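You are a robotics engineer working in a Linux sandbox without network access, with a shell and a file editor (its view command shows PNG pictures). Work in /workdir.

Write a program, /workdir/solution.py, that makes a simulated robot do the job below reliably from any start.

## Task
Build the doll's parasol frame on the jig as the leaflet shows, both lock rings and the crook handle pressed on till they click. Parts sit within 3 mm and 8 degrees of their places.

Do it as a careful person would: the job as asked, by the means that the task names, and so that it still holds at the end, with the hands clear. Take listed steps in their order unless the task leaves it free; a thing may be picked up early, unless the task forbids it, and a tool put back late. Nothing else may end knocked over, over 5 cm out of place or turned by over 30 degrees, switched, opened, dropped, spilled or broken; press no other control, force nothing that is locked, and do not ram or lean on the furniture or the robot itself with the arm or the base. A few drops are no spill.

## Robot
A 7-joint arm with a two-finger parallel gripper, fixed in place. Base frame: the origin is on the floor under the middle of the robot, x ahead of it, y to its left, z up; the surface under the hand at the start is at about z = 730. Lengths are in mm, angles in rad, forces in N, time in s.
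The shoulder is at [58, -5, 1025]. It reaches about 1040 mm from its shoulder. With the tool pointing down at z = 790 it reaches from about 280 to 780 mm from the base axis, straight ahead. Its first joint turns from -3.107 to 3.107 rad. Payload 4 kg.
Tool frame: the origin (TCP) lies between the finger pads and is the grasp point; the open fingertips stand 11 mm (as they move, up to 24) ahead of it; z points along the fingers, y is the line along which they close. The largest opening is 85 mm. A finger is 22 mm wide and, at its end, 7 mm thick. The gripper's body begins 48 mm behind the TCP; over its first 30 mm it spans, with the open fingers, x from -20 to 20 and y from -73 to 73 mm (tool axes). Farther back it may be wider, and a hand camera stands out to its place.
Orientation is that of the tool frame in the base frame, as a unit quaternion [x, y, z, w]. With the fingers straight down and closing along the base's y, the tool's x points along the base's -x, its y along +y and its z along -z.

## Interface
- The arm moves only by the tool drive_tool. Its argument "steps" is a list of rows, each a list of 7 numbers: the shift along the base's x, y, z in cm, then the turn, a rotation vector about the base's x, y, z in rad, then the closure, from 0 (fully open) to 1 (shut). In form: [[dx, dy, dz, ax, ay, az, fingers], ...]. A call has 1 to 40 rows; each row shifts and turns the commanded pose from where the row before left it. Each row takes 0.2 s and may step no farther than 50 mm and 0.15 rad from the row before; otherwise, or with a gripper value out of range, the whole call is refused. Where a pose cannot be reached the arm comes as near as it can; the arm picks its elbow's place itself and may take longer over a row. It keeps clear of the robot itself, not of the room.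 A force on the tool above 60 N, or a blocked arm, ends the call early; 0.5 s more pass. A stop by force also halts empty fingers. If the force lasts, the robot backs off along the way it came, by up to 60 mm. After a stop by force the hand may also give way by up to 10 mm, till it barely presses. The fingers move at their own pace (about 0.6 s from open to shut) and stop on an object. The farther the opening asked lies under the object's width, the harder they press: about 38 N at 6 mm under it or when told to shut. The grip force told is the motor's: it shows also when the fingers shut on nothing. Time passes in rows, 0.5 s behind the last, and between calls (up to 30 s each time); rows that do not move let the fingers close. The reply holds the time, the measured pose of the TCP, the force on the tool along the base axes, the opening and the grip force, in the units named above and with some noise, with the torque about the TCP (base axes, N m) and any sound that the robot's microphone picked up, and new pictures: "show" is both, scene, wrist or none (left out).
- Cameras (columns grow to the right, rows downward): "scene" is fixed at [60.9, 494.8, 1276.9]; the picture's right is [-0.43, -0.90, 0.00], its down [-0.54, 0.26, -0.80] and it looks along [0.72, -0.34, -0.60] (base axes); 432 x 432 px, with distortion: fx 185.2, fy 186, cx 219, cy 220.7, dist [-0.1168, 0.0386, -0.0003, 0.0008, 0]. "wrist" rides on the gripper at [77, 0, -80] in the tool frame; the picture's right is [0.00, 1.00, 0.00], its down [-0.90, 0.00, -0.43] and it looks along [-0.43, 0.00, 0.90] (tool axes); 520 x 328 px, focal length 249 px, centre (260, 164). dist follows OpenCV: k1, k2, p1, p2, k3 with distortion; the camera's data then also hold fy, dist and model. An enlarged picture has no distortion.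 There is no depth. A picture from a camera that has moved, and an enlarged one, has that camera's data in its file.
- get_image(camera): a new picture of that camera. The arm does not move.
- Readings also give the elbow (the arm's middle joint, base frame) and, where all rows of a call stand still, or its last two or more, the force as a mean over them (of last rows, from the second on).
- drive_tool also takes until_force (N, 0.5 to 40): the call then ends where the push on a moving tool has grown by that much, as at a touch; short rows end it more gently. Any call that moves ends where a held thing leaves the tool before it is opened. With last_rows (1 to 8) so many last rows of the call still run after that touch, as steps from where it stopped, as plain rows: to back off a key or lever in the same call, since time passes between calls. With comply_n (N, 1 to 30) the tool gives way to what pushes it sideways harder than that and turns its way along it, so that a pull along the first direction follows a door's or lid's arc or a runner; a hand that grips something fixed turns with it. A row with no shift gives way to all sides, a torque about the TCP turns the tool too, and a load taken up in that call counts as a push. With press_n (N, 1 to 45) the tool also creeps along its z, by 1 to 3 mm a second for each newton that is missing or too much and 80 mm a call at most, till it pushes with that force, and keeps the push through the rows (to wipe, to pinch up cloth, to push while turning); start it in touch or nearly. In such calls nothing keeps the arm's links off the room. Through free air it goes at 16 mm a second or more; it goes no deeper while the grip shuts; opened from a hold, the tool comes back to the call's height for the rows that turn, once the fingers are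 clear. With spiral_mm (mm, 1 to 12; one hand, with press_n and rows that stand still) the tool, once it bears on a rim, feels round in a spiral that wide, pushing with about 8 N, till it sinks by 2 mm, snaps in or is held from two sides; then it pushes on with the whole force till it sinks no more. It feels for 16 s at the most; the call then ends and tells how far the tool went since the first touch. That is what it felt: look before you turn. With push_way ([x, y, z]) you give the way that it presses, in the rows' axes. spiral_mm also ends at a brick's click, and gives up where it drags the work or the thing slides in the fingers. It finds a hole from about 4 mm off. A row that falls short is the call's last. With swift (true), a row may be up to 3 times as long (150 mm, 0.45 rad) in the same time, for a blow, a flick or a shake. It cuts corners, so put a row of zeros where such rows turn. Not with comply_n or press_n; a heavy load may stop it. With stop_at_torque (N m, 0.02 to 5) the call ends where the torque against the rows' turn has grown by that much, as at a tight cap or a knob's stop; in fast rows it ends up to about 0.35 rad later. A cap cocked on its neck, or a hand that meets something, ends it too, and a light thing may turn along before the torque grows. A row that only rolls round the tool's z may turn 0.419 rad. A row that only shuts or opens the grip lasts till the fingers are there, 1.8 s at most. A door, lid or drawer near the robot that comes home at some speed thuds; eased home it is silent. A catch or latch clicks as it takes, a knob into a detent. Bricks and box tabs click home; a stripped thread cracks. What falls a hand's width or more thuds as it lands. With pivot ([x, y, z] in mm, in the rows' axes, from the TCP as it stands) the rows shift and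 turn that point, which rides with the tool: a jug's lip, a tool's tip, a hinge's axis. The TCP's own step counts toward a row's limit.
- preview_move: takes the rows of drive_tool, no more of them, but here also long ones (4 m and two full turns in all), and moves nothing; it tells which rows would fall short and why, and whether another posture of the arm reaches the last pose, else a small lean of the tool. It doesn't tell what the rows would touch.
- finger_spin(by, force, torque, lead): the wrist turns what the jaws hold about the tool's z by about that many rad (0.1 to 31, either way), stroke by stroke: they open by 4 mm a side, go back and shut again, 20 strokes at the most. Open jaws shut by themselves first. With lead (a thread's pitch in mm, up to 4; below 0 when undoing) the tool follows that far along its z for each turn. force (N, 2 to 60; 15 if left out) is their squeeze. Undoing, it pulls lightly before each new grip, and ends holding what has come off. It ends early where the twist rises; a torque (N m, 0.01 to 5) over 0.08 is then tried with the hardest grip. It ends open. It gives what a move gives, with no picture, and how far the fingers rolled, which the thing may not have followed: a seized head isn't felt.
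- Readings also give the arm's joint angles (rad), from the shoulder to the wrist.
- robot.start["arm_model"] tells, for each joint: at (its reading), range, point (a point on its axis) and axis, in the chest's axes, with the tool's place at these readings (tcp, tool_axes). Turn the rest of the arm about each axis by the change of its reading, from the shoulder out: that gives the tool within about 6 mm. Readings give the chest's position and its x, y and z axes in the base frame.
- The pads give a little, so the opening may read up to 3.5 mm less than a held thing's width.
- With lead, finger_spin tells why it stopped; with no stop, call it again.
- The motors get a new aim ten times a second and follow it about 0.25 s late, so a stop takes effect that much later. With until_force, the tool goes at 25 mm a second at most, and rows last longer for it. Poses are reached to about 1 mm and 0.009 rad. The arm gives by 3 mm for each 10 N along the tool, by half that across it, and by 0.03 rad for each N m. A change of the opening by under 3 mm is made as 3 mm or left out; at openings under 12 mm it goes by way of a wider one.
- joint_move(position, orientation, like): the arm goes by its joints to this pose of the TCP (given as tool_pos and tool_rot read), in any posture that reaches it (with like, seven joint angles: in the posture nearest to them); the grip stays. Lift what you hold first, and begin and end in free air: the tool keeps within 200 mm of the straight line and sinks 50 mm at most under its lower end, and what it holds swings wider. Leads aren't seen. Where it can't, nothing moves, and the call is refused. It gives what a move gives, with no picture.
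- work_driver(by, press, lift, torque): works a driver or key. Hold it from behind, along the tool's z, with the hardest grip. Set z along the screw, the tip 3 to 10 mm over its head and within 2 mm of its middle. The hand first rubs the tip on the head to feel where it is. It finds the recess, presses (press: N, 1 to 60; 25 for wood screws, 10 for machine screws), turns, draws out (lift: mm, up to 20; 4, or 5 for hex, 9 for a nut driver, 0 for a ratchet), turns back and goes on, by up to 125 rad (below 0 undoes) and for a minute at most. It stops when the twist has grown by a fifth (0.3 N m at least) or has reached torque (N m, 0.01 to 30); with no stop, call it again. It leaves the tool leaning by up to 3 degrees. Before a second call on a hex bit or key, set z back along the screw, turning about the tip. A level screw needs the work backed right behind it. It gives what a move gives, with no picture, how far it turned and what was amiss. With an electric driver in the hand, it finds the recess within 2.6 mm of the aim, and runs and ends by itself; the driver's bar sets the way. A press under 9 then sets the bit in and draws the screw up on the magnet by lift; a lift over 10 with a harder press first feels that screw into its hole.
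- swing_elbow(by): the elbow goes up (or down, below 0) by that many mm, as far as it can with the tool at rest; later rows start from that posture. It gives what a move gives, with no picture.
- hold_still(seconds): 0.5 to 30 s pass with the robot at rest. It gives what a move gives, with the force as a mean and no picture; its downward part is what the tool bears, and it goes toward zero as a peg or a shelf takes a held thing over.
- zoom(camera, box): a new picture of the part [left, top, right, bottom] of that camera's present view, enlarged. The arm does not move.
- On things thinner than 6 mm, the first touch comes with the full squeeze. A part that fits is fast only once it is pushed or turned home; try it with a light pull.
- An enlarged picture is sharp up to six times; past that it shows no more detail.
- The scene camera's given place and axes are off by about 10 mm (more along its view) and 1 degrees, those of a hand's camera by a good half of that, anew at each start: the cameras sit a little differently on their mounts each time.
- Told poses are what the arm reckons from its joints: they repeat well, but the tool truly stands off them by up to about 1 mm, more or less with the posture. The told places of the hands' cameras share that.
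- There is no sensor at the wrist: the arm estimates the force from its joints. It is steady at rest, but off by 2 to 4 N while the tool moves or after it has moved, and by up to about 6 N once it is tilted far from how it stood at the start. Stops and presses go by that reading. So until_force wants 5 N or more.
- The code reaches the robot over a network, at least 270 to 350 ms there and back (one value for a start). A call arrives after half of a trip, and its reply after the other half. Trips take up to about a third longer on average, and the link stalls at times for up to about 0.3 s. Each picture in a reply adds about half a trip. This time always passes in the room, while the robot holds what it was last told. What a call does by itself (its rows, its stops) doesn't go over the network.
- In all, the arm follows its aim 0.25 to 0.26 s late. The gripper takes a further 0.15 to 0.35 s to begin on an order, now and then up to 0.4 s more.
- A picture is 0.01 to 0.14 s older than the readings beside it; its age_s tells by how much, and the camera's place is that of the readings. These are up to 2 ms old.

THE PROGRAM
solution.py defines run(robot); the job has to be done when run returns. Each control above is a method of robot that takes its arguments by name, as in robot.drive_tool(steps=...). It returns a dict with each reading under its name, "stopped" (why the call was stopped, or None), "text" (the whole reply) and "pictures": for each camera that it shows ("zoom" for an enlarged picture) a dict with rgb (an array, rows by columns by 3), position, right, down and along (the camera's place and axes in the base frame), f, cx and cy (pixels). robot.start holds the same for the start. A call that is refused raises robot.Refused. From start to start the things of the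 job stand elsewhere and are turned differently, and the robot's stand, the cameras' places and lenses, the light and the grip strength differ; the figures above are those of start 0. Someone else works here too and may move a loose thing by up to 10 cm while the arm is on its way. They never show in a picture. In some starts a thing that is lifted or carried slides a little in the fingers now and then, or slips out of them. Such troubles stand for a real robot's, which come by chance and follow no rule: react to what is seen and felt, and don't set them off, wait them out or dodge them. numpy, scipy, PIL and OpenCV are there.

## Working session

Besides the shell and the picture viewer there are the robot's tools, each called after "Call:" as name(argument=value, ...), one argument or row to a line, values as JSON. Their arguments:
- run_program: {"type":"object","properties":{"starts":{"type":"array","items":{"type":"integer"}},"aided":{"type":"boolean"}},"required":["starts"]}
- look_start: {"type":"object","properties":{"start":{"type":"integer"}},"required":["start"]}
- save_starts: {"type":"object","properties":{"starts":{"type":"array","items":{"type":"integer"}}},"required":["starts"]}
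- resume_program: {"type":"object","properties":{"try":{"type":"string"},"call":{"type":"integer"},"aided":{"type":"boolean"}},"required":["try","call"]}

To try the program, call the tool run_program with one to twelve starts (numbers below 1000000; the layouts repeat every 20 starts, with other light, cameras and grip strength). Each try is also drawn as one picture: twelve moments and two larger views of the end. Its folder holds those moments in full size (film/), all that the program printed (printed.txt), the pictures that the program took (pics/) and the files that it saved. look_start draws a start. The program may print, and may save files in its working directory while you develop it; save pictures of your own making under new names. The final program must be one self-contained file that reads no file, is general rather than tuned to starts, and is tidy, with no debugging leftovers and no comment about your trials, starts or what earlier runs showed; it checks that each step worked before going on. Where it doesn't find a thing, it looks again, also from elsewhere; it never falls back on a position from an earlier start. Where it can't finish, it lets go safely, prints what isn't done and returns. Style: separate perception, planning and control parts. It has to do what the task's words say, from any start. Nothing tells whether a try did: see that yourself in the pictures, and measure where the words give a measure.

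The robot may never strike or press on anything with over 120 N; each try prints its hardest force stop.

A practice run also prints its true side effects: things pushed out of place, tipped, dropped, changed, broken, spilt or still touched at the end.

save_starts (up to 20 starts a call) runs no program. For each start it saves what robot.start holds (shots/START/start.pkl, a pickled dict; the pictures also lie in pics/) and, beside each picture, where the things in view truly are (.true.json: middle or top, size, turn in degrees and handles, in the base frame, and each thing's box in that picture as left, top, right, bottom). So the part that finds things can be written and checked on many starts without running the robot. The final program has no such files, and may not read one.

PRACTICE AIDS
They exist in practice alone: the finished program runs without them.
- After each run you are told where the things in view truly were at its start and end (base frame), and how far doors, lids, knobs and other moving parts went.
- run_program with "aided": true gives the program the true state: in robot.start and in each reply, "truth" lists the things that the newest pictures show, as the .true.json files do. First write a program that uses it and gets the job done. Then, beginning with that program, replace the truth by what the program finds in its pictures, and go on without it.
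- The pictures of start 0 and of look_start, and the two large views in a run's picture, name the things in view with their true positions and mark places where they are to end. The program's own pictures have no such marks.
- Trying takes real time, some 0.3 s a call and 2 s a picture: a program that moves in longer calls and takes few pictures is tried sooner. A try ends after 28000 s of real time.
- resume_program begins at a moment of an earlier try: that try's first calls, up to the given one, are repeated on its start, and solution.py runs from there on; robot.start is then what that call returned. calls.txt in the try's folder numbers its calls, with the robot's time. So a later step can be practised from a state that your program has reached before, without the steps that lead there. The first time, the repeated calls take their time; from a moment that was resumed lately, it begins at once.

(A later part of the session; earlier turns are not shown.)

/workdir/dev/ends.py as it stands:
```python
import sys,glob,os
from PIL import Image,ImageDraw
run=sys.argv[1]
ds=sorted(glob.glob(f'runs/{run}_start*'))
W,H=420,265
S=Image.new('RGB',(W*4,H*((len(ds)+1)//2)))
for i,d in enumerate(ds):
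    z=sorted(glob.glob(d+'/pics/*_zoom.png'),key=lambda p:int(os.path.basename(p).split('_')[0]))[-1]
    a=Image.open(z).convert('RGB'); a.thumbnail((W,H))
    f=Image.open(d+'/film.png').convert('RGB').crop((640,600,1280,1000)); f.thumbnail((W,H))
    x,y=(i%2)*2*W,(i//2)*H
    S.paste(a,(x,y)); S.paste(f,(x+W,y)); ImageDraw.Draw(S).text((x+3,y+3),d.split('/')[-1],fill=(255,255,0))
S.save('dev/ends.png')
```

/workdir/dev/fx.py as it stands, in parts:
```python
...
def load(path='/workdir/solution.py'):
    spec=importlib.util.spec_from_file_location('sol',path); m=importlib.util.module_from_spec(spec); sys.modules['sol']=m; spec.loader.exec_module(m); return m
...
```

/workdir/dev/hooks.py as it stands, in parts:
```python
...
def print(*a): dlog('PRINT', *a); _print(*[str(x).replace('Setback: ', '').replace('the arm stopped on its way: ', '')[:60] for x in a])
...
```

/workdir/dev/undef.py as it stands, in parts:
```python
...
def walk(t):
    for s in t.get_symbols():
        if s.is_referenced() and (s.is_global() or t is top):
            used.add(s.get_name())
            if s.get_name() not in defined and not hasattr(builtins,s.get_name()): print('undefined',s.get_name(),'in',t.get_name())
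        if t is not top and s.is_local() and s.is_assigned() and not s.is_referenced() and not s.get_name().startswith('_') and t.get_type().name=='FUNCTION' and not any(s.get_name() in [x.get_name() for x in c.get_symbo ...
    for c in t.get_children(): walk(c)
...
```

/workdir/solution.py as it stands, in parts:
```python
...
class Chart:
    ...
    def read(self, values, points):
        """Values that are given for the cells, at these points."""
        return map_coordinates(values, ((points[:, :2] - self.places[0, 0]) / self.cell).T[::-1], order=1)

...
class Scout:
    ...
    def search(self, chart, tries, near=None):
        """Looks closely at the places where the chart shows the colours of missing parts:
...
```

View /workdir/dev/ends.png

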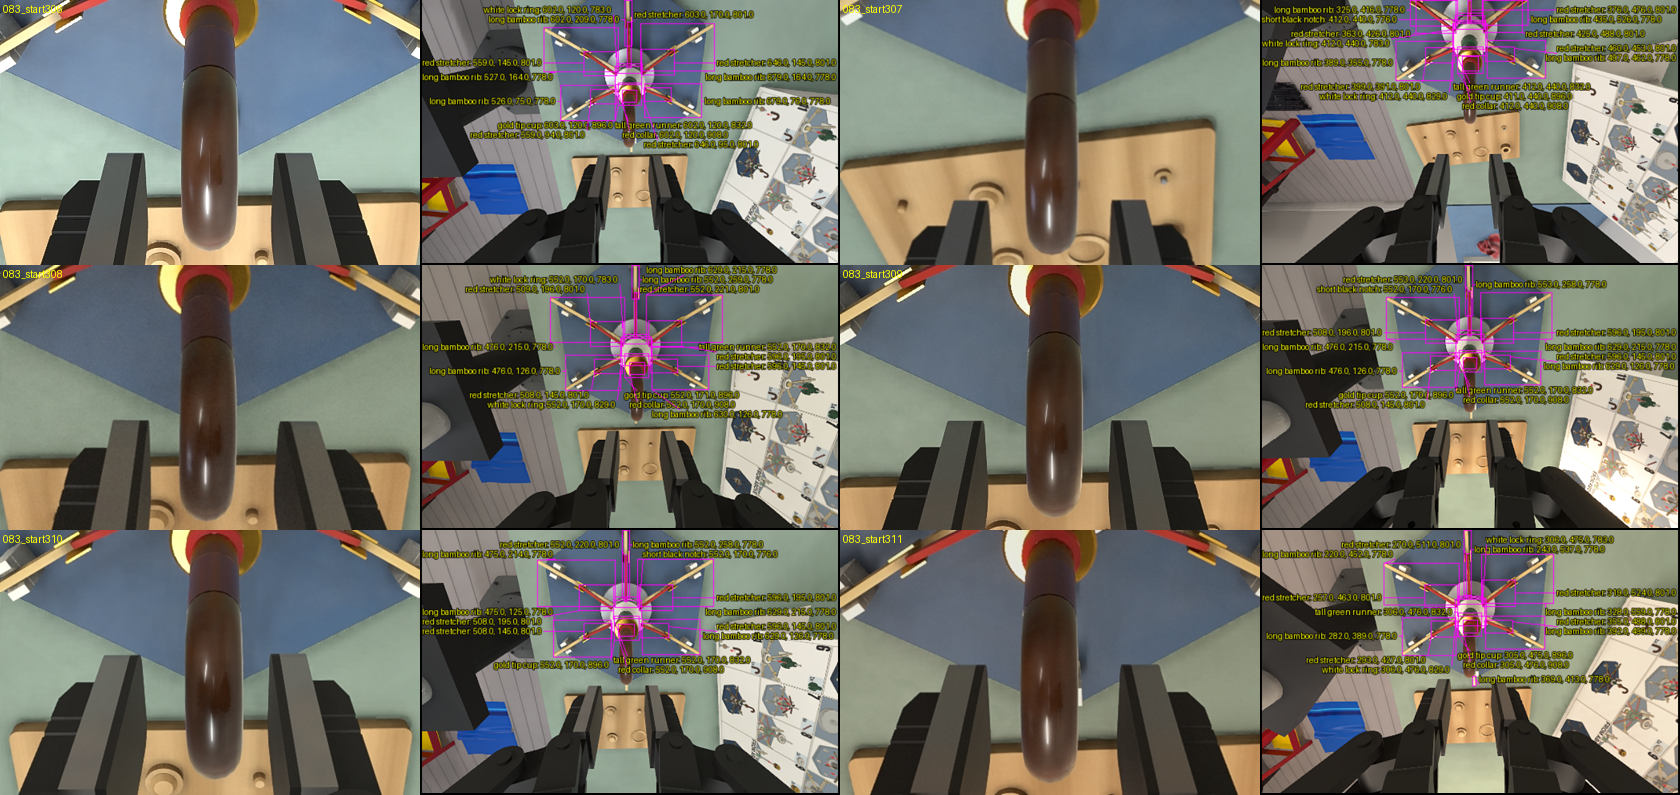

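View /workdir/runs/083_start307/film.png

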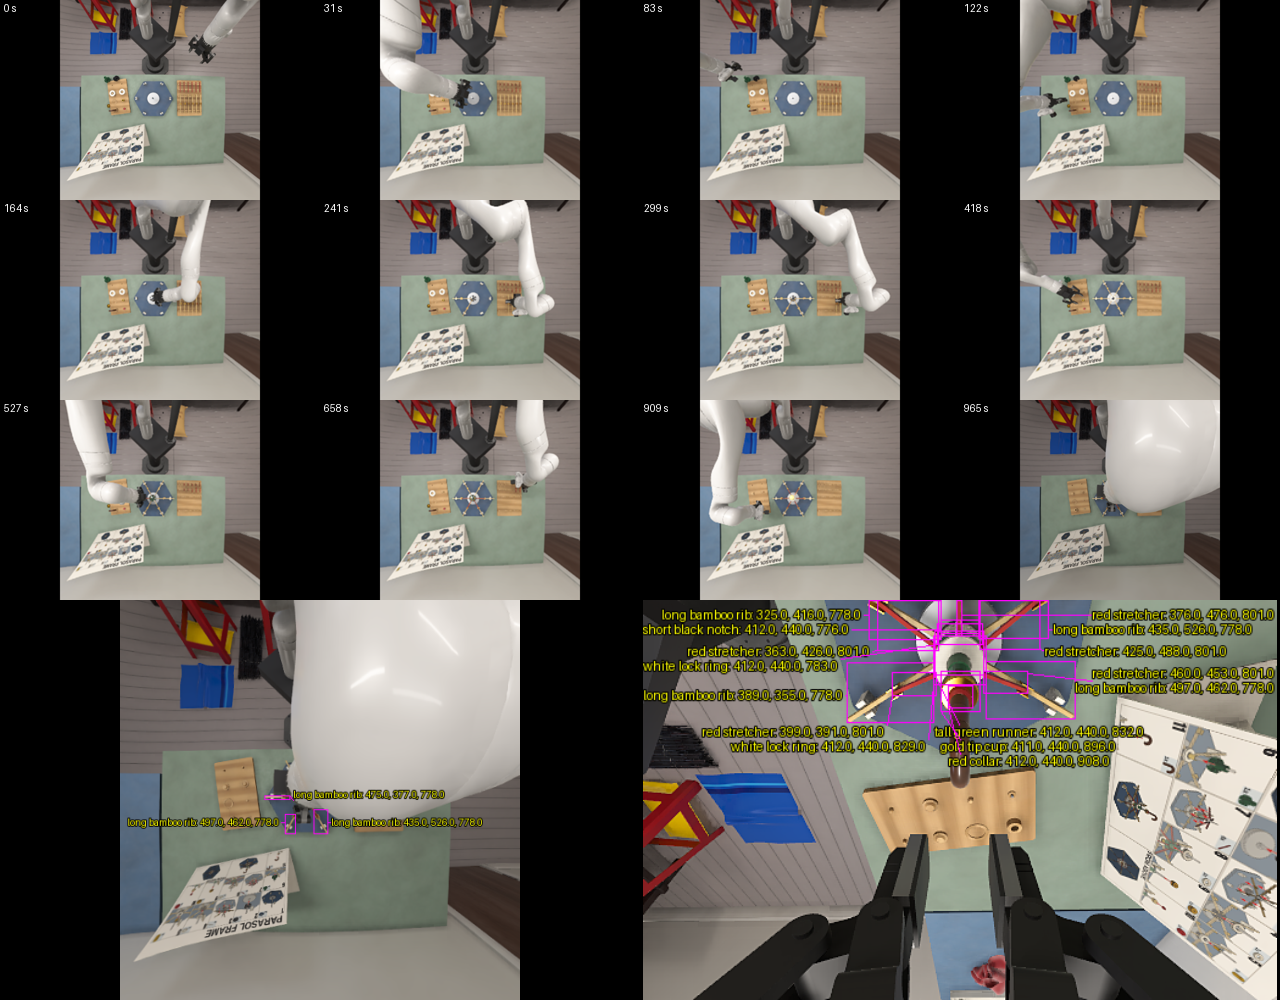

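```bash
cd /workdir && cmp solution.py dev/solution_080.py && sed -n 1,45p solution.py && echo ... && grep -n "print(" solution.py && grep -n -i "#" solution.py | grep -i -E "start [0-9]|try|tried|trial|run[s ]|earlier|seen in|debug|todo|was |were " | head -20; python3 - <<'E'
import ast,re
t=ast.parse(open('solution.py').read())
for n in ast.walk(t):
    if isinstance(n,(ast.FunctionDef,ast.ClassDef,ast.Module)):
        d=ast.get_docstring(n)
        if d and re.search(r'\b(trial|earlier run|starts|debug|practice|truth|aided|tuned)\b',d,re.I): print(getattr(n,'name','mod'),'::',d)
print([ (n.module if isinstance(n,ast.ImportFrom) else [a.name for a in n.names]) for n in ast.walk(t) if isinstance(n,(ast.Import,ast.ImportFrom))])
E
```

```text
"""Builds the doll's parasol frame on its jig.

The file has five parts: geometry, models of the things, perception, planning and control;
the job at its end puts them together. Lengths are in mm, angles in rad, forces in N.
Poses are 4 x 4 matrices in the base frame unless their name says otherwise.
"""
import contextlib
import functools
import itertools
import re
from dataclasses import dataclass, field, replace

import cv2
import numpy as np
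from scipy.ndimage import map_coordinates
from scipy.spatial import ConvexHull, KDTree
from scipy.spatial.distance import cdist
from scipy.spatial.transform import Rotation

# ======================================================================================
# Geometry
# ======================================================================================

DEG = np.pi / 180
SIXTH = np.pi / 3
UP = np.array([0.0, 0.0, 1.0])


def shift(x=0.0, y=0.0, z=0.0):
    pose = np.eye(4)
    pose[:3, 3] = x, y, z
    return pose


def turn(vector):
    pose = np.eye(4)
    pose[:3, :3] = cv2.Rodrigues(np.asarray(vector, float))[0]
    return pose


def turn_x(angle):
    return turn([angle, 0, 0])


def turn_y(angle):
...
1055:    def footprint(self, points, grown=0.0):
1072:            inside = stencil.footprint(patch)
1073:            around = stencil.footprint(patch, 20) & ~inside & ~stencil.footprint(whole)
1093:        return cv2.erode(self.footprint(self.places[np.isin(labels, large)]) if len(large) else bare, np.ones((3, 3)))
1939:        bare &= ~chart.footprint(apply(body.pose, body.shape.corners))
2891:                print(f"Setback: {reason}")
2915:        print(f"Stopped: {reason}")
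2917:    print("Not done: " + ", ".join(step.kind.name for step in builder.left) if builder.left else "The frame is built.")
21:# Geometry
[['contextlib'], ['functools'], ['itertools'], ['re'], 'dataclasses', ['cv2'], ['numpy'], 'scipy.ndimage', 'scipy.spatial', 'scipy.spatial.distance', 'scipy.spatial.transform']
```

Call:
run_program(
  starts=[312,313,314,315,316,317,318],
)

```text
start 312: the program ran to its end; ended at 866 s after 381 calls; force stops 0; side effects: none; picture: runs/084_start312/film.png
truly, at the start (base frame, mm): short black notch middle [532.0, 121.0, 742.0], turned -63.0 degrees; yellow stop sleeve middle [532.0, 350.0, 753.0], turned -43.0 degrees; tall green runner middle [606.0, 193.0, 752.0], turned -112.0 degrees; gold tip cup middle [588.0, 333.0, 748.0], turned 99.0 degrees; red collar middle [580.0, 402.0, 751.0], turned -43.0 degrees; long bamboo rib middle [75.0, 807.0, 760.0], turned 46.0 degrees; red stretcher middle [-21.0, 707.0, 755.0], turned 46.0 degrees; long bamboo rib middle [100.0, 783.0, 760.0], turned 46.0 degrees; red stretcher middle [3.0, 684.0, 755.0], turned 46.0 degrees; long bamboo rib middle [124.0, 760.0, 760.0], turned 46.0 degrees; red stretcher middle [28.0, 660.0, 755.0], turned 46.0 degrees; long bamboo rib middle [149.0, 736.0, 760.0], turned 46.0 degrees; red stretcher middle [52.0, 636.0, 755.0], turned 46.0 degrees; long bamboo rib middle [173.0, 713.0, 760.0], turned 46.0 degrees; red stretcher middle [77.0, 613.0, 755.0], turned 46.0 degrees; long bamboo rib middle [198.0, 689.0, 760.0], turned 46.0 degrees
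truly, at the end (base frame, mm): tall green runner middle [341.0, 511.0, 832.0], turned -45.0 degrees; gold tip cup middle [341.0, 511.0, 896.0], turned 154.0 degrees; red collar middle [341.0, 511.0, 908.0], turned -29.0 degrees; long bamboo rib middle [318.0, 425.0, 778.0], turned -105.0 degrees; red stretcher middle [328.0, 462.0, 801.0], turned -105.0 degrees; long bamboo rib middle [255.0, 488.0, 778.0], turned -165.0 degrees; red stretcher middle [292.0, 499.0, 801.0], turned -165.0 degrees; long bamboo rib middle [279.0, 574.0, 778.0], turned 135.0 degrees; red stretcher middle [306.0, 547.0, 801.0], turned 135.0 degrees; long bamboo rib middle [364.0, 596.0, 778.0], turned 75.0 degrees; red stretcher middle [354.0, 559.0, 801.0], turned 75.0 degrees; long bamboo rib middle [427.0, 534.0, 778.0], turned 15.0 degrees; red stretcher middle [390.0, 524.0, 801.0], turned 15.0 degrees; long bamboo rib middle [404.0, 449.0, 778.0], turned -45.0 degrees; red stretcher middle [377.0, 475.0, 801.0], turned -45.0 degrees; white lock ring middle [341.0, 511.0, 783.0], turned -29.0 degrees
The frame is built.

start 313: the program ran to its end; ended at 1057 s after 432 calls; force stops 0; side effects: none; picture: runs/084_start313/film.png
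truly, at the start (base frame, mm): short black notch middle [442.0, -73.0, 754.0], turned -90.0 degrees; yellow stop sleeve middle [582.0, -73.0, 753.0], turned -90.0 degrees; tall green runner middle [555.0, -233.0, 752.0], turned -32.0 degrees; long bamboo rib middle [587.0, 560.0, 760.0], turned -4.0 degrees; red stretcher middle [448.0, 571.0, 755.0], turned -4.0 degrees; long bamboo rib middle [584.0, 527.0, 760.0], turned -4.0 degrees; red stretcher middle [446.0, 537.0, 755.0], turned -4.0 degrees; long bamboo rib middle [582.0, 493.0, 760.0], turned -4.0 degrees; red stretcher middle [443.0, 503.0, 755.0], turned -4.0 degrees; long bamboo rib middle [579.0, 459.0, 760.0], turned -4.0 degrees; red stretcher middle [441.0, 469.0, 755.0], turned -4.0 degrees; long bamboo rib middle [577.0, 425.0, 760.0], turned -4.0 degrees; red stretcher middle [438.0, 435.0, 755.0], turned -4.0 degrees; long bamboo rib middle [574.0, 391.0, 760.0], turned -4.0 degrees; red stretcher middle [436.0, 401.0, 755.0], turned -4.0 degrees; white lock ring middle [512.0, -73.0, 752.0], turned -90.0 degrees
truly, at the end (base frame, mm): short black notch middle [552.0, 170.0, 776.0], turned -90.0 degrees; tall green runner middle [552.0, 170.0, 832.0], turned 31.0 degrees; gold tip cup middle [552.0, 171.0, 896.0], turned -85.0 degrees; red collar middle [552.0, 170.0, 908.0], turned -59.0 degrees; long bamboo rib middle [475.0, 126.0, 778.0], turned -150.0 degrees; red stretcher middle [509.0, 145.0, 801.0], turned -150.0 degrees; long bamboo rib middle [475.0, 215.0, 778.0], turned 150.0 degrees; red stretcher middle [508.0, 195.0, 801.0], turned 150.0 degrees; long bamboo rib middle [552.0, 260.0, 778.0], turned 90.0 degrees; red stretcher middle [552.0, 221.0, 801.0], turned 90.0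 degrees; long bamboo rib middle [629.0, 215.0, 778.0], turned 30.0 degrees; red stretcher middle [596.0, 195.0, 801.0], turned 30.0 degrees; long bamboo rib middle [629.0, 126.0, 778.0], turned -30.0 degrees; red stretcher middle [596.0, 145.0, 801.0], turned -30.0 degrees; long bamboo rib middle [552.0, 82.0, 778.0], turned -90.0 degrees; white lock ring middle [552.0, 170.0, 783.0], turned -60.0 degrees
Setback: the arm stopped on its way: stopped in row 8: the held thing left the tool; the commanded pose is now the measured one
The frame is built.

start 314: the program ran to its end; ended at 860 s after 376 calls; force stops 0; side effects: none; picture: runs/084_start314/film.png
truly, at the start (base frame, mm): short black notch middle [461.0, -241.0, 742.0], turned 30.0 degrees; yellow stop sleeve middle [532.0, -73.0, 753.0], turned -90.0 degrees; tall green runner middle [596.0, -242.0, 752.0], turned 163.0 degrees; gold tip cup middle [367.0, -176.0, 748.0], turned -142.0 degrees; red collar middle [602.0, -73.0, 751.0], turned -90.0 degrees; long bamboo rib middle [559.0, 596.0, 760.0], turned 9.0 degrees; long bamboo rib middle [565.0, 563.0, 760.0], turned 9.0 degrees; red stretcher middle [428.0, 540.0, 755.0], turned 9.0 degrees; long bamboo rib middle [570.0, 529.0, 760.0], turned 9.0 degrees; red stretcher middle [433.0, 506.0, 755.0], turned 9.0 degrees; long bamboo rib middle [576.0, 495.0, 760.0], turned 9.0 degrees; red stretcher middle [439.0, 473.0, 755.0], turned 9.0 degrees; long bamboo rib middle [581.0, 462.0, 760.0], turned 9.0 degrees; red stretcher middle [445.0, 439.0, 755.0], turned 9.0 degrees; long bamboo rib middle [587.0, 428.0, 760.0], turned 9.0 degrees; red stretcher middle [450.0, 406.0, 755.0], turned 9.0 degrees
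truly, at the end (base frame, mm): short black notch middle [502.0, 170.0, 776.0], turned 31.0 degrees; tall green runner middle [502.0, 170.0, 832.0], turned -150.0 degrees; gold tip cup middle [502.0, 170.0, 896.0], turned -50.0 degrees; red collar middle [502.0, 170.0, 908.0], turned -45.0 degrees; long bamboo rib middle [426.0, 125.0, 778.0], turned -150.0 degrees; red stretcher middle [459.0, 145.0, 801.0], turned -150.0 degrees; long bamboo rib middle [425.0, 215.0, 778.0], turned 150.0 degrees; red stretcher middle [459.0, 195.0, 801.0], turned 151.0 degrees; long bamboo rib middle [502.0, 258.0, 778.0], turned 90.0 degrees; red stretcher middle [502.0, 221.0, 801.0], turned 91.0 degrees; long bamboo rib middle [578.0, 215.0, 778.0], turned 30.0 degrees; red stretcher middle [546.0, 196.0, 801.0], turned 30.0 degrees; long bamboo rib middle [580.0, 126.0, 778.0], turned -30.0 degrees; red stretcher middle [546.0, 145.0, 801.0], turned -30.0 degrees; long bamboo rib middle [502.0, 81.0, 778.0], turned -90.0 degrees; red stretcher middle [502.0, 120.0, 801.0], turned -90.0 degrees
The frame is built.

start 315: the program ran to its end; ended at 860 s after 365 calls; force stops 0; side effects: none; picture: runs/084_start315/film.png
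truly, at the start (base frame, mm): short black notch middle [435.0, 190.0, 754.0], turned -45.0 degrees; yellow stop sleeve middle [534.0, 289.0, 753.0], turned -45.0 degrees; tall green runner middle [726.0, 250.0, 752.0], turned 38.0 degrees; gold tip cup middle [573.0, 72.0, 736.0], turned 130.0 degrees; red collar middle [583.0, 339.0, 751.0], turned -45.0 degrees; long bamboo rib middle [90.0, 775.0, 760.0], turned 40.0 degrees; long bamboo rib middle [112.0, 749.0, 760.0], turned 40.0 degrees; long bamboo rib middle [134.0, 723.0, 760.0], turned 40.0 degrees; long bamboo rib middle [155.0, 696.0, 760.0], turned 40.0 degrees; long bamboo rib middle [177.0, 670.0, 760.0], turned 40.0 degrees; long bamboo rib middle [199.0, 644.0, 760.0], turned 40.0 degrees; white lock ring middle [484.0, 240.0, 752.0], turned -45.0 degrees; white lock ring middle [544.0, 180.0, 752.0], turned -45.0 degrees; crook handle middle [648.0, 274.0, 774.0], turned -45.0 degrees; blue frame jig middle [341.0, 440.0, 830.0], turned -45.0 degrees; hub board middle [539.0, 235.0, 743.0], turned -45.0 degrees
truly, at the end (base frame, mm): short black notch middle [341.0, 440.0, 776.0], turned -45.0 degrees; tall green runner middle [341.0, 440.0, 832.0], turned 15.0 degrees; gold tip cup middle [341.0, 440.0, 896.0], turned 178.0 degrees; red collar middle [341.0, 440.0, 908.0], turned -30.0 degrees; long bamboo rib middle [318.0, 355.0, 778.0], turned -105.0 degrees; red stretcher middle [327.0, 391.0, 801.0], turned -105.0 degrees; long bamboo rib middle [257.0, 417.0, 778.0], turned -165.0 degrees; red stretcher middle [293.0, 427.0, 801.0], turned -165.0 degrees; long bamboo rib middle [279.0, 502.0, 778.0], turned 135.0 degrees; red stretcher middle [305.0, 476.0, 801.0], turned 135.0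 degrees; long bamboo rib middle [364.0, 526.0, 778.0], turned 75.0 degrees; red stretcher middle [354.0, 489.0, 801.0], turned 76.0 degrees; long bamboo rib middle [427.0, 463.0, 778.0], turned 15.0 degrees; red stretcher middle [390.0, 454.0, 801.0], turned 14.0 degrees; long bamboo rib middle [404.0, 377.0, 778.0], turned -45.0 degrees; red stretcher middle [378.0, 404.0, 801.0], turned -46.0 degrees
The frame is built.

start 316: the program ran to its end; ended at 938 s after 400 calls; force stops 0; side effects: none; picture: runs/084_start316/film.png
truly, at the start (base frame, mm): short black notch middle [435.0, 261.0, 754.0], turned -45.0 degrees; tall green runner middle [639.0, 255.0, 758.0], turned -136.0 degrees; gold tip cup middle [390.0, 196.0, 736.0], turned 145.0 degrees; long bamboo rib middle [99.0, 825.0, 760.0], turned 35.0 degrees; red stretcher middle [-14.0, 745.0, 755.0], turned 35.0 degrees; long bamboo rib middle [119.0, 797.0, 760.0], turned 35.0 degrees; red stretcher middle [5.0, 717.0, 755.0], turned 35.0 degrees; long bamboo rib middle [138.0, 769.0, 760.0], turned 35.0 degrees; red stretcher middle [25.0, 689.0, 755.0], turned 35.0 degrees; long bamboo rib middle [158.0, 741.0, 760.0], turned 35.0 degrees; red stretcher middle [44.0, 662.0, 755.0], turned 35.0 degrees; long bamboo rib middle [177.0, 713.0, 760.0], turned 35.0 degrees; red stretcher middle [63.0, 634.0, 755.0], turned 35.0 degrees; long bamboo rib middle [197.0, 685.0, 760.0], turned 35.0 degrees; red stretcher middle [83.0, 606.0, 755.0], turned 35.0 degrees; white lock ring middle [484.0, 310.0, 752.0], turned -45.0 degrees
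truly, at the end (base frame, mm): short black notch middle [341.0, 511.0, 776.0], turned 15.0 degrees; tall green runner middle [341.0, 510.0, 832.0], turned -105.0 degrees; gold tip cup middle [341.0, 511.0, 896.0], turned -173.0 degrees; red collar middle [341.0, 511.0, 908.0], turned -1.0 degrees; long bamboo rib middle [318.0, 426.0, 778.0], turned -105.0 degrees; red stretcher middle [328.0, 462.0, 801.0], turned -105.0 degrees; long bamboo rib middle [254.0, 487.0, 778.0], turned -165.0 degrees; red stretcher middle [292.0, 498.0, 801.0], turned -165.0 degrees; long bamboo rib middle [278.0, 574.0, 778.0], turned 135.0 degrees; red stretcher middle [305.0, 546.0, 801.0], turned 135.0 degrees; long bamboo rib middle [363.0, 595.0, 778.0], turned 75.0 degrees; red stretcher middle [354.0, 559.0, 801.0], turned 75.0 degrees; long bamboo rib middle [427.0, 533.0, 778.0], turned 15.0 degrees; red stretcher middle [390.0, 524.0, 801.0], turned 15.0 degrees; long bamboo rib middle [404.0, 448.0, 778.0], turned -45.0 degrees; white lock ring middle [341.0, 511.0, 783.0], turned -30.0 degrees
Setback: the arm stopped on its way: stopped in row 22: the arm was blocked (arm near the robot's body); the commanded pose is now the measured one
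The frame is built.

start 317: the program ran to its end; ended at 908 s after 385 calls; force stops 0; side effects: none; picture: runs/084_start317/film.png
truly, at the start (base frame, mm): short black notch middle [609.0, 128.0, 742.0], turned -138.0 degrees; yellow stop sleeve middle [534.0, 289.0, 753.0], turned -45.0 degrees; tall green runner middle [494.0, 57.0, 759.0], turned 112.0 degrees; gold tip cup middle [593.0, 271.0, 748.0], turned 122.0 degrees; red collar middle [583.0, 339.0, 751.0], turned -45.0 degrees; long bamboo rib middle [89.0, 760.0, 760.0], turned 35.0 degrees; long bamboo rib middle [108.0, 733.0, 760.0], turned 35.0 degrees; long bamboo rib middle [128.0, 705.0, 760.0], turned 35.0 degrees; long bamboo rib middle [148.0, 677.0, 760.0], turned 35.0 degrees; long bamboo rib middle [167.0, 649.0, 760.0], turned 35.0 degrees; red stretcher middle [54.0, 569.0, 755.0], turned 35.0 degrees; long bamboo rib middle [187.0, 622.0, 760.0], turned 35.0 degrees; red stretcher middle [74.0, 541.0, 755.0], turned 35.0 degrees; white lock ring middle [484.0, 240.0, 752.0], turned -45.0 degrees; white lock ring middle [544.0, 180.0, 752.0], turned -45.0 degrees; crook handle middle [648.0, 274.0, 774.0], turned -45.0 degrees
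truly, at the end (base frame, mm): short black notch middle [341.0, 440.0, 776.0], turned -105.0 degrees; tall green runner middle [341.0, 440.0, 832.0], turned 135.0 degrees; gold tip cup middle [341.0, 440.0, 896.0], turned 176.0 degrees; red collar middle [340.0, 440.0, 908.0], turned 0.0 degrees; long bamboo rib middle [318.0, 355.0, 778.0], turned -105.0 degrees; red stretcher middle [327.0, 390.0, 801.0], turned -105.0 degrees; long bamboo rib middle [256.0, 417.0, 778.0], turned -165.0 degrees; red stretcher middle [292.0, 427.0, 801.0], turned -165.0 degrees; long bamboo rib middle [279.0, 503.0, 778.0], turned 135.0 degrees; red stretcher middle [306.0, 476.0, 801.0], turned 135.0 degrees; long bamboo rib middle [364.0, 525.0, 778.0], turned 75.0 degrees; red stretcher middle [354.0, 488.0, 801.0], turned 75.0 degrees; long bamboo rib middle [427.0, 463.0, 778.0], turned 15.0 degrees; red stretcher middle [389.0, 453.0, 801.0], turned 15.0 degrees; long bamboo rib middle [403.0, 377.0, 778.0], turned -45.0 degrees; red stretcher middle [376.0, 404.0, 801.0], turned -45.0 degrees
Setback: the arm stopped on its way: stopped in row 6: the held thing left the tool; the commanded pose is now the measured one
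The frame is built.

start 318: the program ran to its end; ended at 937 s after 406 calls; force stops 0; side effects: none; picture: runs/084_start318/film.png
truly, at the start (base frame, mm): short black notch middle [492.0, -73.0, 754.0], turned -90.0 degrees; yellow stop sleeve middle [632.0, -73.0, 753.0], turned -90.0 degrees; tall green runner middle [429.0, -160.0, 758.0], turned 47.0 degrees; gold tip cup middle [529.0, -276.0, 736.0], turned -96.0 degrees; red collar middle [702.0, -73.0, 751.0], turned -90.0 degrees; long bamboo rib middle [615.0, 585.0, 760.0], turned 2.0 degrees; red stretcher middle [476.0, 580.0, 755.0], turned 2.0 degrees; long bamboo rib middle [616.0, 551.0, 760.0], turned 2.0 degrees; red stretcher middle [478.0, 546.0, 755.0], turned 2.0 degrees; long bamboo rib middle [618.0, 517.0, 760.0], turned 2.0 degrees; red stretcher middle [479.0, 512.0, 755.0], turned 2.0 degrees; long bamboo rib middle [619.0, 483.0, 760.0], turned 2.0 degrees; red stretcher middle [480.0, 478.0, 755.0], turned 2.0 degrees; long bamboo rib middle [620.0, 449.0, 760.0], turned 2.0 degrees; red stretcher middle [481.0, 444.0, 755.0], turned 2.0 degrees; long bamboo rib middle [621.0, 415.0, 760.0], turned 2.0 degrees
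truly, at the end (base frame, mm): tall green runner middle [602.0, 170.0, 832.0], turned -29.0 degrees; gold tip cup middle [602.0, 170.0, 896.0], turned -30.0 degrees; red collar middle [602.0, 170.0, 908.0], turned -75.0 degrees; long bamboo rib middle [526.0, 126.0, 778.0], turned -150.0 degrees; red stretcher middle [558.0, 145.0, 801.0], turned -150.0 degrees; long bamboo rib middle [526.0, 215.0, 778.0], turned 150.0 degrees; red stretcher middle [559.0, 196.0, 801.0], turned 150.0 degrees; long bamboo rib middle [602.0, 258.0, 778.0], turned 90.0 degrees; red stretcher middle [602.0, 221.0, 801.0], turned 90.0 degrees; long bamboo rib middle [678.0, 214.0, 778.0], turned 30.0 degrees; red stretcher middle [645.0, 196.0, 801.0], turned 29.0 degrees; long bamboo rib middle [680.0, 126.0, 778.0], turned -30.0 degrees; red stretcher middle [646.0, 146.0, 801.0], turned -31.0 degrees; long bamboo rib middle [602.0, 81.0, 778.0], turned -90.0 degrees; white lock ring middle [602.0, 170.0, 783.0], turned -74.0 degrees; white lock ring middle [602.0, 170.0, 829.0], turned -74.0 degrees
The frame is built.
```

```bash
cd /workdir && python3 dev/ends.py 084; cat dev/ev.sh; grep -n -i "blocked" runs/084_start316/calls.txt | cut -c1-400; grep -l -i "near the robot" runs/0[5-8]*_start*/calls.txt | wc -l; grep -l -i "near the robot" runs/0[5-8]*_start*/calls.txt | tr '\n' ' '
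```

```text
#!/bin/bash
# ev.sh run from to : key events with line numbers
grep -n "PRINT\|=====\|locate\|polish\|forget\|>> take\|>> release\|lower ended\|let_go\|DROP\|push\|overview\|recheck\|set_down\|Traceback\|held thing\|False" runs/$1/log.txt | awk -F: -v a=${2:-0} -v b=${3:-99999} '$1>=a && $1<=b' | sed 's/  */ /g; s/\[ /[/g; s/>> advance =========//; s/>> //; s/Setback: //; s/cpu [0-9.]* //; s/\. / /g; s/\.\]/]/g; s/-0 /0 /g' | grep -v "^[0-9]*:!!.*Setback\|^[0-9]*:!! [a-z_]*: [a-z]" | cut -c1-${W:-135}
0
```

View /workdir/dev/ends.png

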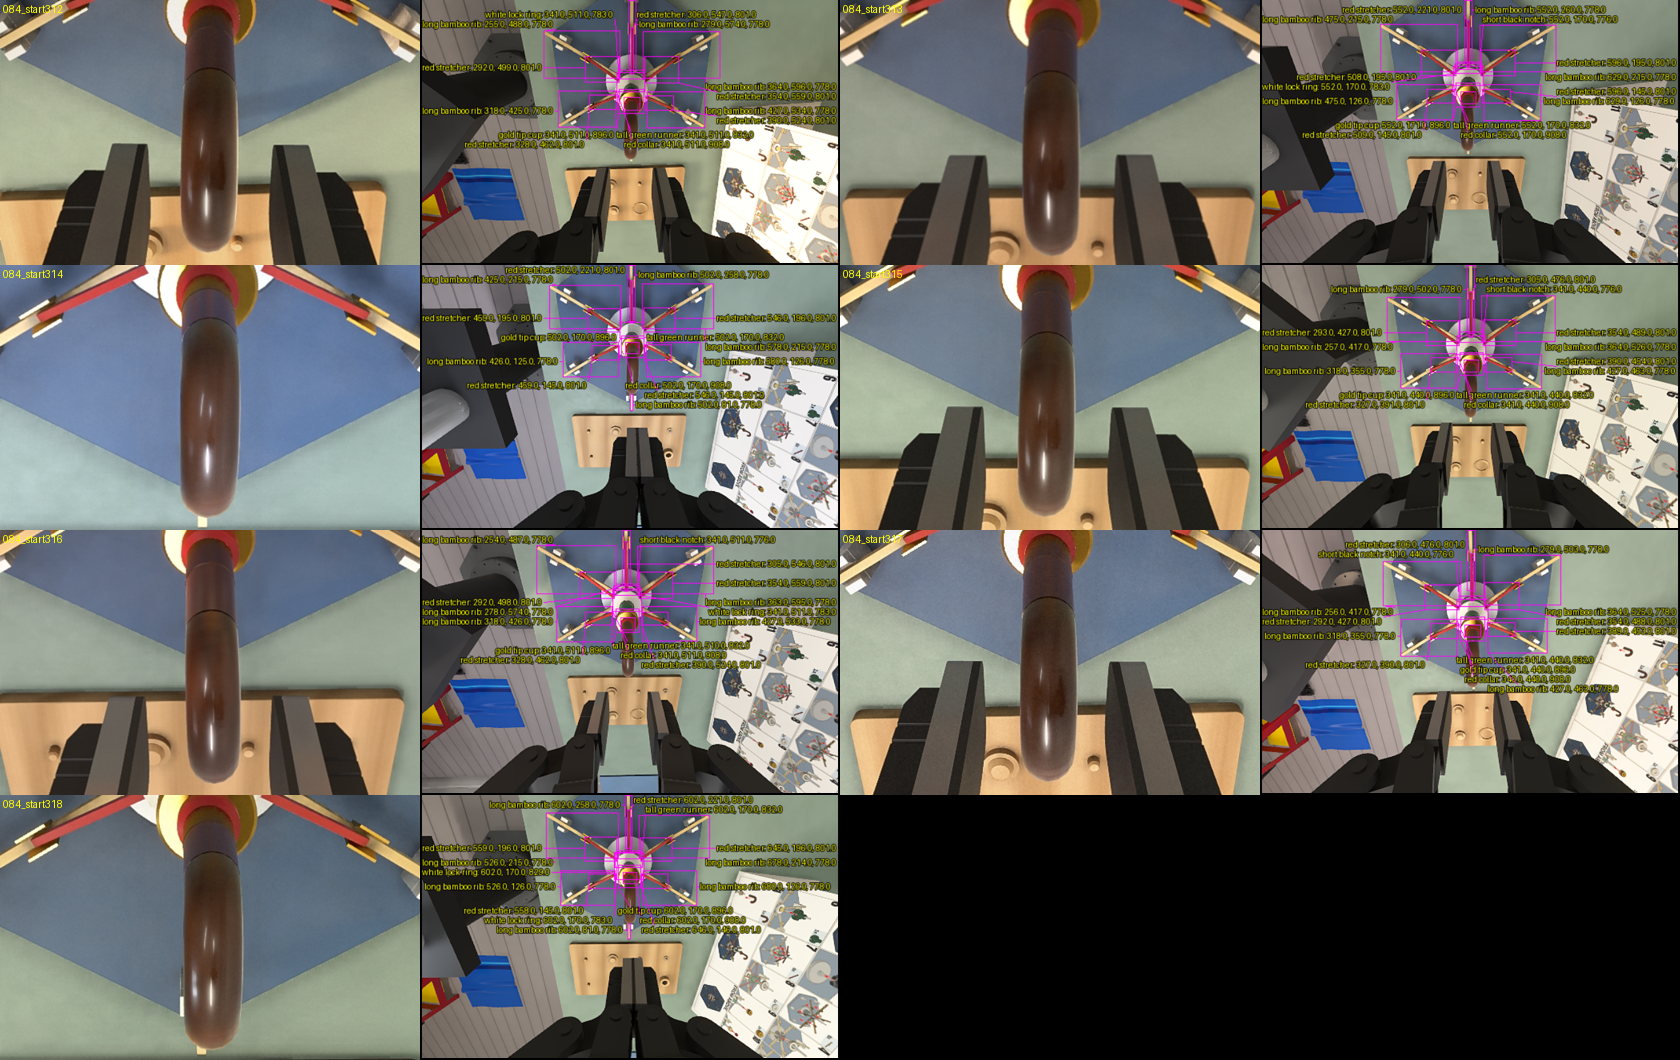

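```bash
cd /workdir && head -3 runs/084_start316/calls.txt | cut -c1-250; grep -n -i "stop" runs/084_start316/calls.txt | cut -c1-200 | head; grep -l -i "near the robot" runs/*/printed.txt | tr '\n' ' '; echo; find runs/084_start316 -maxdepth 1 | tr '\n' ' '; sed -n '/^class Arm/,/^class /p' solution.py | sed -n 1,150p
```

```text
1 2.1 s drive_tool
2 2.4 s get_image
3 5.0 s drive_tool
runs/084_start316/printed.txt 
runs/084_start316 runs/084_start316/film runs/084_start316/calls.txt runs/084_start316/solution.py runs/084_start316/printed.txt runs/084_start316/pics runs/084_start316/film.png class Arm:
    """Keeps the latest readings, the commanded pose (aim), whether the last rows were out of the arm's reach
    (cramped), and whether a push fit has been heard to click home."""

    def __init__(self, robot):
        self.robot = robot
        self.lens = Lens()
        self.asked_opening, self.gripping = MAX_OPENING, False
        self.clicked, self.cramped = False, False
        self._note(robot.start)
        self.aim = self.pose
        self.lens.note(self.pose, robot.start["pictures"]["wrist"])

    def _note(self, reply):
        self.reply = reply
        self.pose = shift(*reply["tool_pos"])
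        self.pose[:3, :3] = Rotation.from_quat(reply["tool_rot"]).as_matrix()
        self.joints = np.array(reply["joint angles"], float)
        self.opening = float(reply["width"])
        self.heard = re.findall(r"\w+", " ".join(re.findall(r"^heard:(.*)", reply.get("text", ""), re.MULTILINE)))
        for sound in self.heard:
            self.clicked = sound in ("snap", "click") or (self.clicked and sound != "pop")
        self.slipped = "left the tool" in (reply.get("stopped") or "")

    def _call(self, control, **arguments):
        try:
            self._note(control(**arguments))
        except self.robot.Refused as refusal:
            raise Setback(f"the robot refused a move: {refusal}") from None

    def drive(self, path, **options):
        """Drives a row to each pose of the path. Returns why it stopped short, if it did."""
        for first in range(0, len(path), 40):
            piece = path[first:first + 40]
            self._call(self.robot.drive_tool, steps=self._rows(piece), **options)
            self.cramped = "out of reach" in self.reply["text"]
            if self.reply["stopped"] or self.cramped:
                self.aim = self.pose
                return self.reply["stopped"] or "out of reach"
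            self.aim = piece[-1]
        return None

    def _rows(self, path):
        closure = 1 - self.asked_opening / MAX_OPENING
        return [np.r_[(pose - last)[:3, 3] / 10, rotation_vector(pose[:3, :3] @ last[:3, :3].T), closure].tolist()
                for last, pose in itertools.pairwise([self.aim, *path])]

    def can_drive(self, path):
        return "short" not in self.robot.preview_move(steps=self._rows(path))["text"]

    def move(self, goal, row_shift=ROW_SHIFT):
        """Goes straight to a pose through free air."""
        stopped = self.drive(stretch(self.aim, goal, row_shift))
        if stopped:
            raise Setback(f"the arm stopped on its way: {stopped}")

    def follow(self, route):
        """Goes along a route. Tells whether it got through; it doesn't if the robot refuses the change of posture."""
        stopped = self.drive(route.first)
        if route.swap and not stopped:
            pose, like = route.swap
            place, quaternion = pose[:3, 3].tolist(), Rotation.from_matrix(pose[:3, :3]).as_quat().tolist()
            try:
                self._note(self.robot.joint_move(position=place, orientation=quaternion, like=like.tolist()))
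            except self.robot.Refused:
                return False
            stopped = self.reply["stopped"]
            self.aim = self.pose if stopped else pose
            stopped = stopped or self.drive(route.last)
        if stopped:
            raise Setback(f"the arm stopped on its way: {stopped}")
        return True

    def centre_elbow(self, allowed):
        """Swings the elbow up if it stands farther out to a side than allowed, and the forearm isn't twisted."""
        if elbow_offset(*forward(self.joints[None])[::2])[0] > allowed and abs(self.joints[4]) < TWISTED:
            self._call(self.robot.swing_elbow, by=300)

    def ask_opening(self, opening):
        """Has the fingers go to this opening during the next rows."""
        self.asked_opening, self.gripping = min(opening, MAX_OPENING), False

    def set_opening(self, opening):
        self.ask_opening(opening)
        self.drive([self.aim])

    def squeeze(self, width):
        """Grips a thing of this width with full force, yet so that the fingers won't shut far should it slip out."""
        self.set_opening(max(width - 9, 0))
        self.gripping = True

    def picture(self, points=None, margin=6.0):
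        """A picture from the hand's camera, enlarged to show these points with a margin (mm) round them."""
        box = None if points is None else self._box(np.atleast_2d(points), margin)
        reply = self.robot.get_image(camera="wrist") if box is None else self.robot.zoom(camera="wrist", box=box)
        picture = reply["pictures"]["wrist" if box is None else "zoom"]
        self.lens.note(self.pose, picture)
        view = View(picture, self.lens, self.opening)
        drift = twist_between(self.aim, view.tool)
        self.aim = nudged(self.aim, np.clip(norm(drift[:3]) / 4, 0.5, 1) * drift)
        return view

    def _box(self, points, margin):
        whole = self.robot.start["pictures"]["wrist"]
        size = np.array(whole["rgb"].shape[1::-1], float)
        local = apply(inverse(self.aim @ self.lens.told @ self.lens.pose), points)
        depth = np.maximum(local[:, 2:], 30)
        pixels = [whole["cx"], whole["cy"]] + whole["f"] * local[:, :2] / depth
        low = np.clip((pixels - margin * whole["f"] / depth).min(0), 0, size)
        high = np.clip((pixels + margin * whole["f"] / depth).max(0), 0, size)
        share = max(((high - low) / size).max() / 1.1, 1 / 6.6)
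        if share > 0.85:
            return None
        corner = np.clip((low + high - share * size) / 2, 0, (1 - share) * size)
        return [int(value) for value in (*corner, *(corner + share * size))]


# ======================================================================================
# Control: looking round
# ======================================================================================

KIT = {NOTCH: 1, RUNNER: 1, CUP: 1, RING: 2, SLEEVE: 1, COLLAR: 1, CROOK: 1, RIB: 6, STRETCHER: 6}
LOCAL_SLACK = (0.5, 0.5, 0.3, 0, 0, 0)
WORKSPACE = (np.array([300.0, 200.0]), 850, 5)


class Scout:
```

View /workdir/runs/084_start316/film.png

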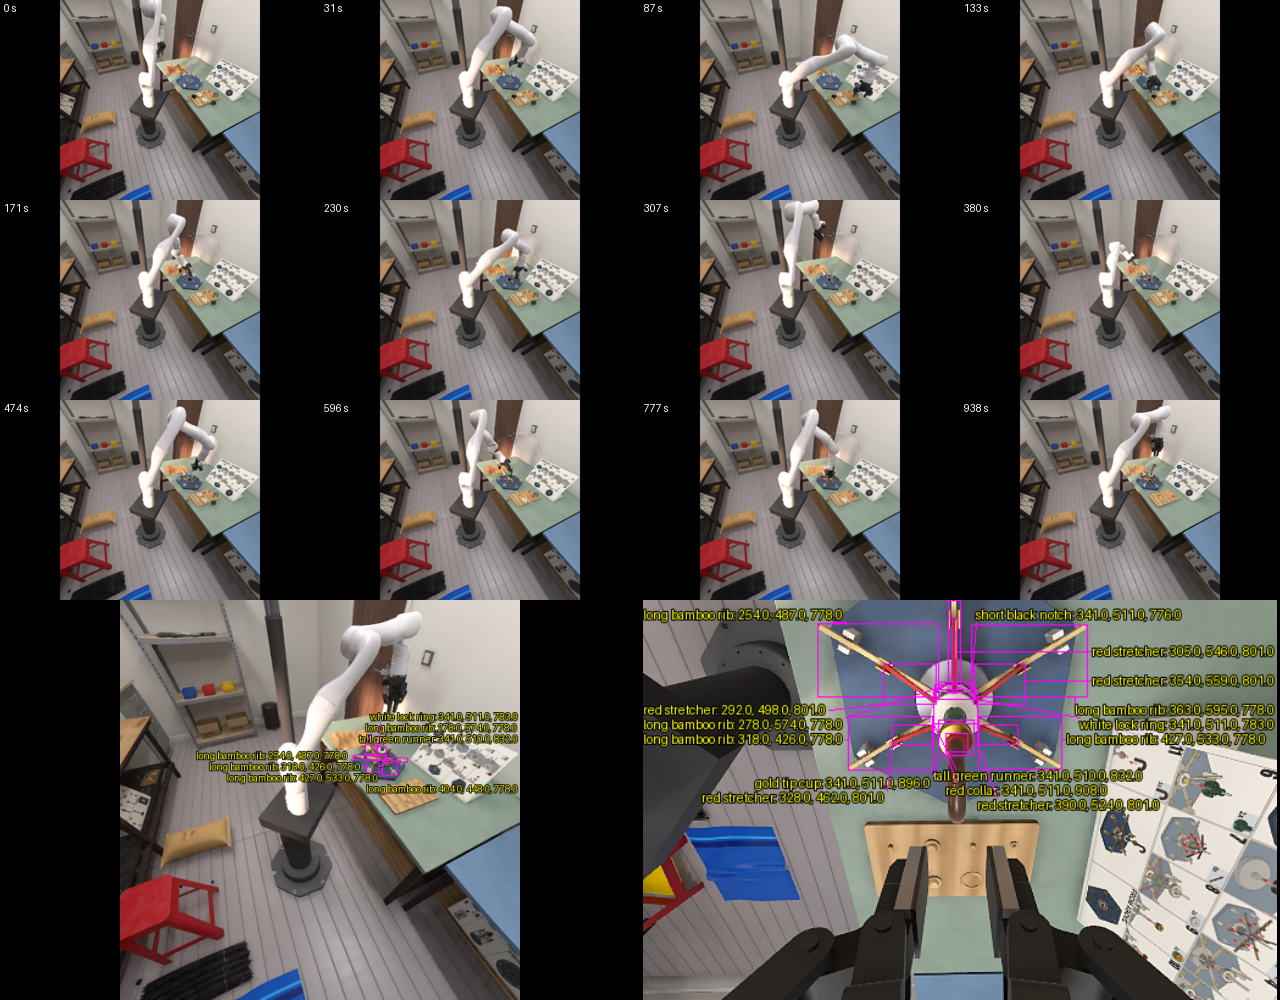

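```bash
cd /workdir && python3 - <<'E'
import glob,os,json,numpy as np
for d in ('runs/084_start316','runs/081_start296'):
    L=[l.split() for l in open(d+'/calls.txt')]
    print(d,len(L),[ (l[0],l[1],l[3]) for l in L if l[3] not in('drive_tool','zoom','get_image','preview_move')])
    fs=sorted(glob.glob(d+'/pics/*.json'),key=lambda p:int(os.path.basename(p).split('_')[0]))
    print(len(fs)); 
j=json.load(open(fs[3])); print({k:v for k,v in j.items()})
E
sed -n '/^class Router/,/^class /p' solution.py | head -5; grep -n "^class \|^def .*route\|def .*travel\|def .*elbow" solution.py
```

```text
runs/084_start316 400 [('61', '170.7', 'swing_elbow'), ('122', '301.4', 'swing_elbow'), ('162', '405.0', 'joint_move'), ('186', '457.8', 'swing_elbow')]
93
runs/081_start296 400 [('37', '93.0', 'swing_elbow'), ('122', '295.9', 'swing_elbow'), ('161', '394.5', 'joint_move'), ('185', '448.4', 'swing_elbow'), ('270', '665.4', 'joint_move'), ('316', '752.4', 'swing_elbow')]
92
{'position': [29.7, 542.2, 1255.5], 'right': [0.1221, 0.9925, -0.0072], 'down': [0.9924, -0.122, 0.0115], 'along': [0.0106, -0.0086, -0.9999], 'f': 249.1, 'cx': 260.0, 'cy': 164.0, 'age_s': 0.026}
167:class Shape:
457:class Body:
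468:class Grip:
556:class Kind:
617:class Rod(Kind):
683:class Part(Body):
693:class Fixture:
729:class Lens:
776:class View:
1002:class Chart:
1428:def elbow_offset(poses, elbows):
1434:def mast_distance(elbows):
1441:def strain(joints, poses, jacobians, elbows):
1525:class Obstacles:
1584:class Route:
1630:class RoutePlanner:
1737:class Way:
1847:class Pickup:
2036:class Setback(Exception):
2040:class Impasse(Exception):
2044:class Arm:
2117:    def centre_elbow(self, allowed):
2170:class Scout:
2217:    def travel(self, work):
2477:class Handler(Scout):
2664:class Step:
2700:class Builder(Handler):
```

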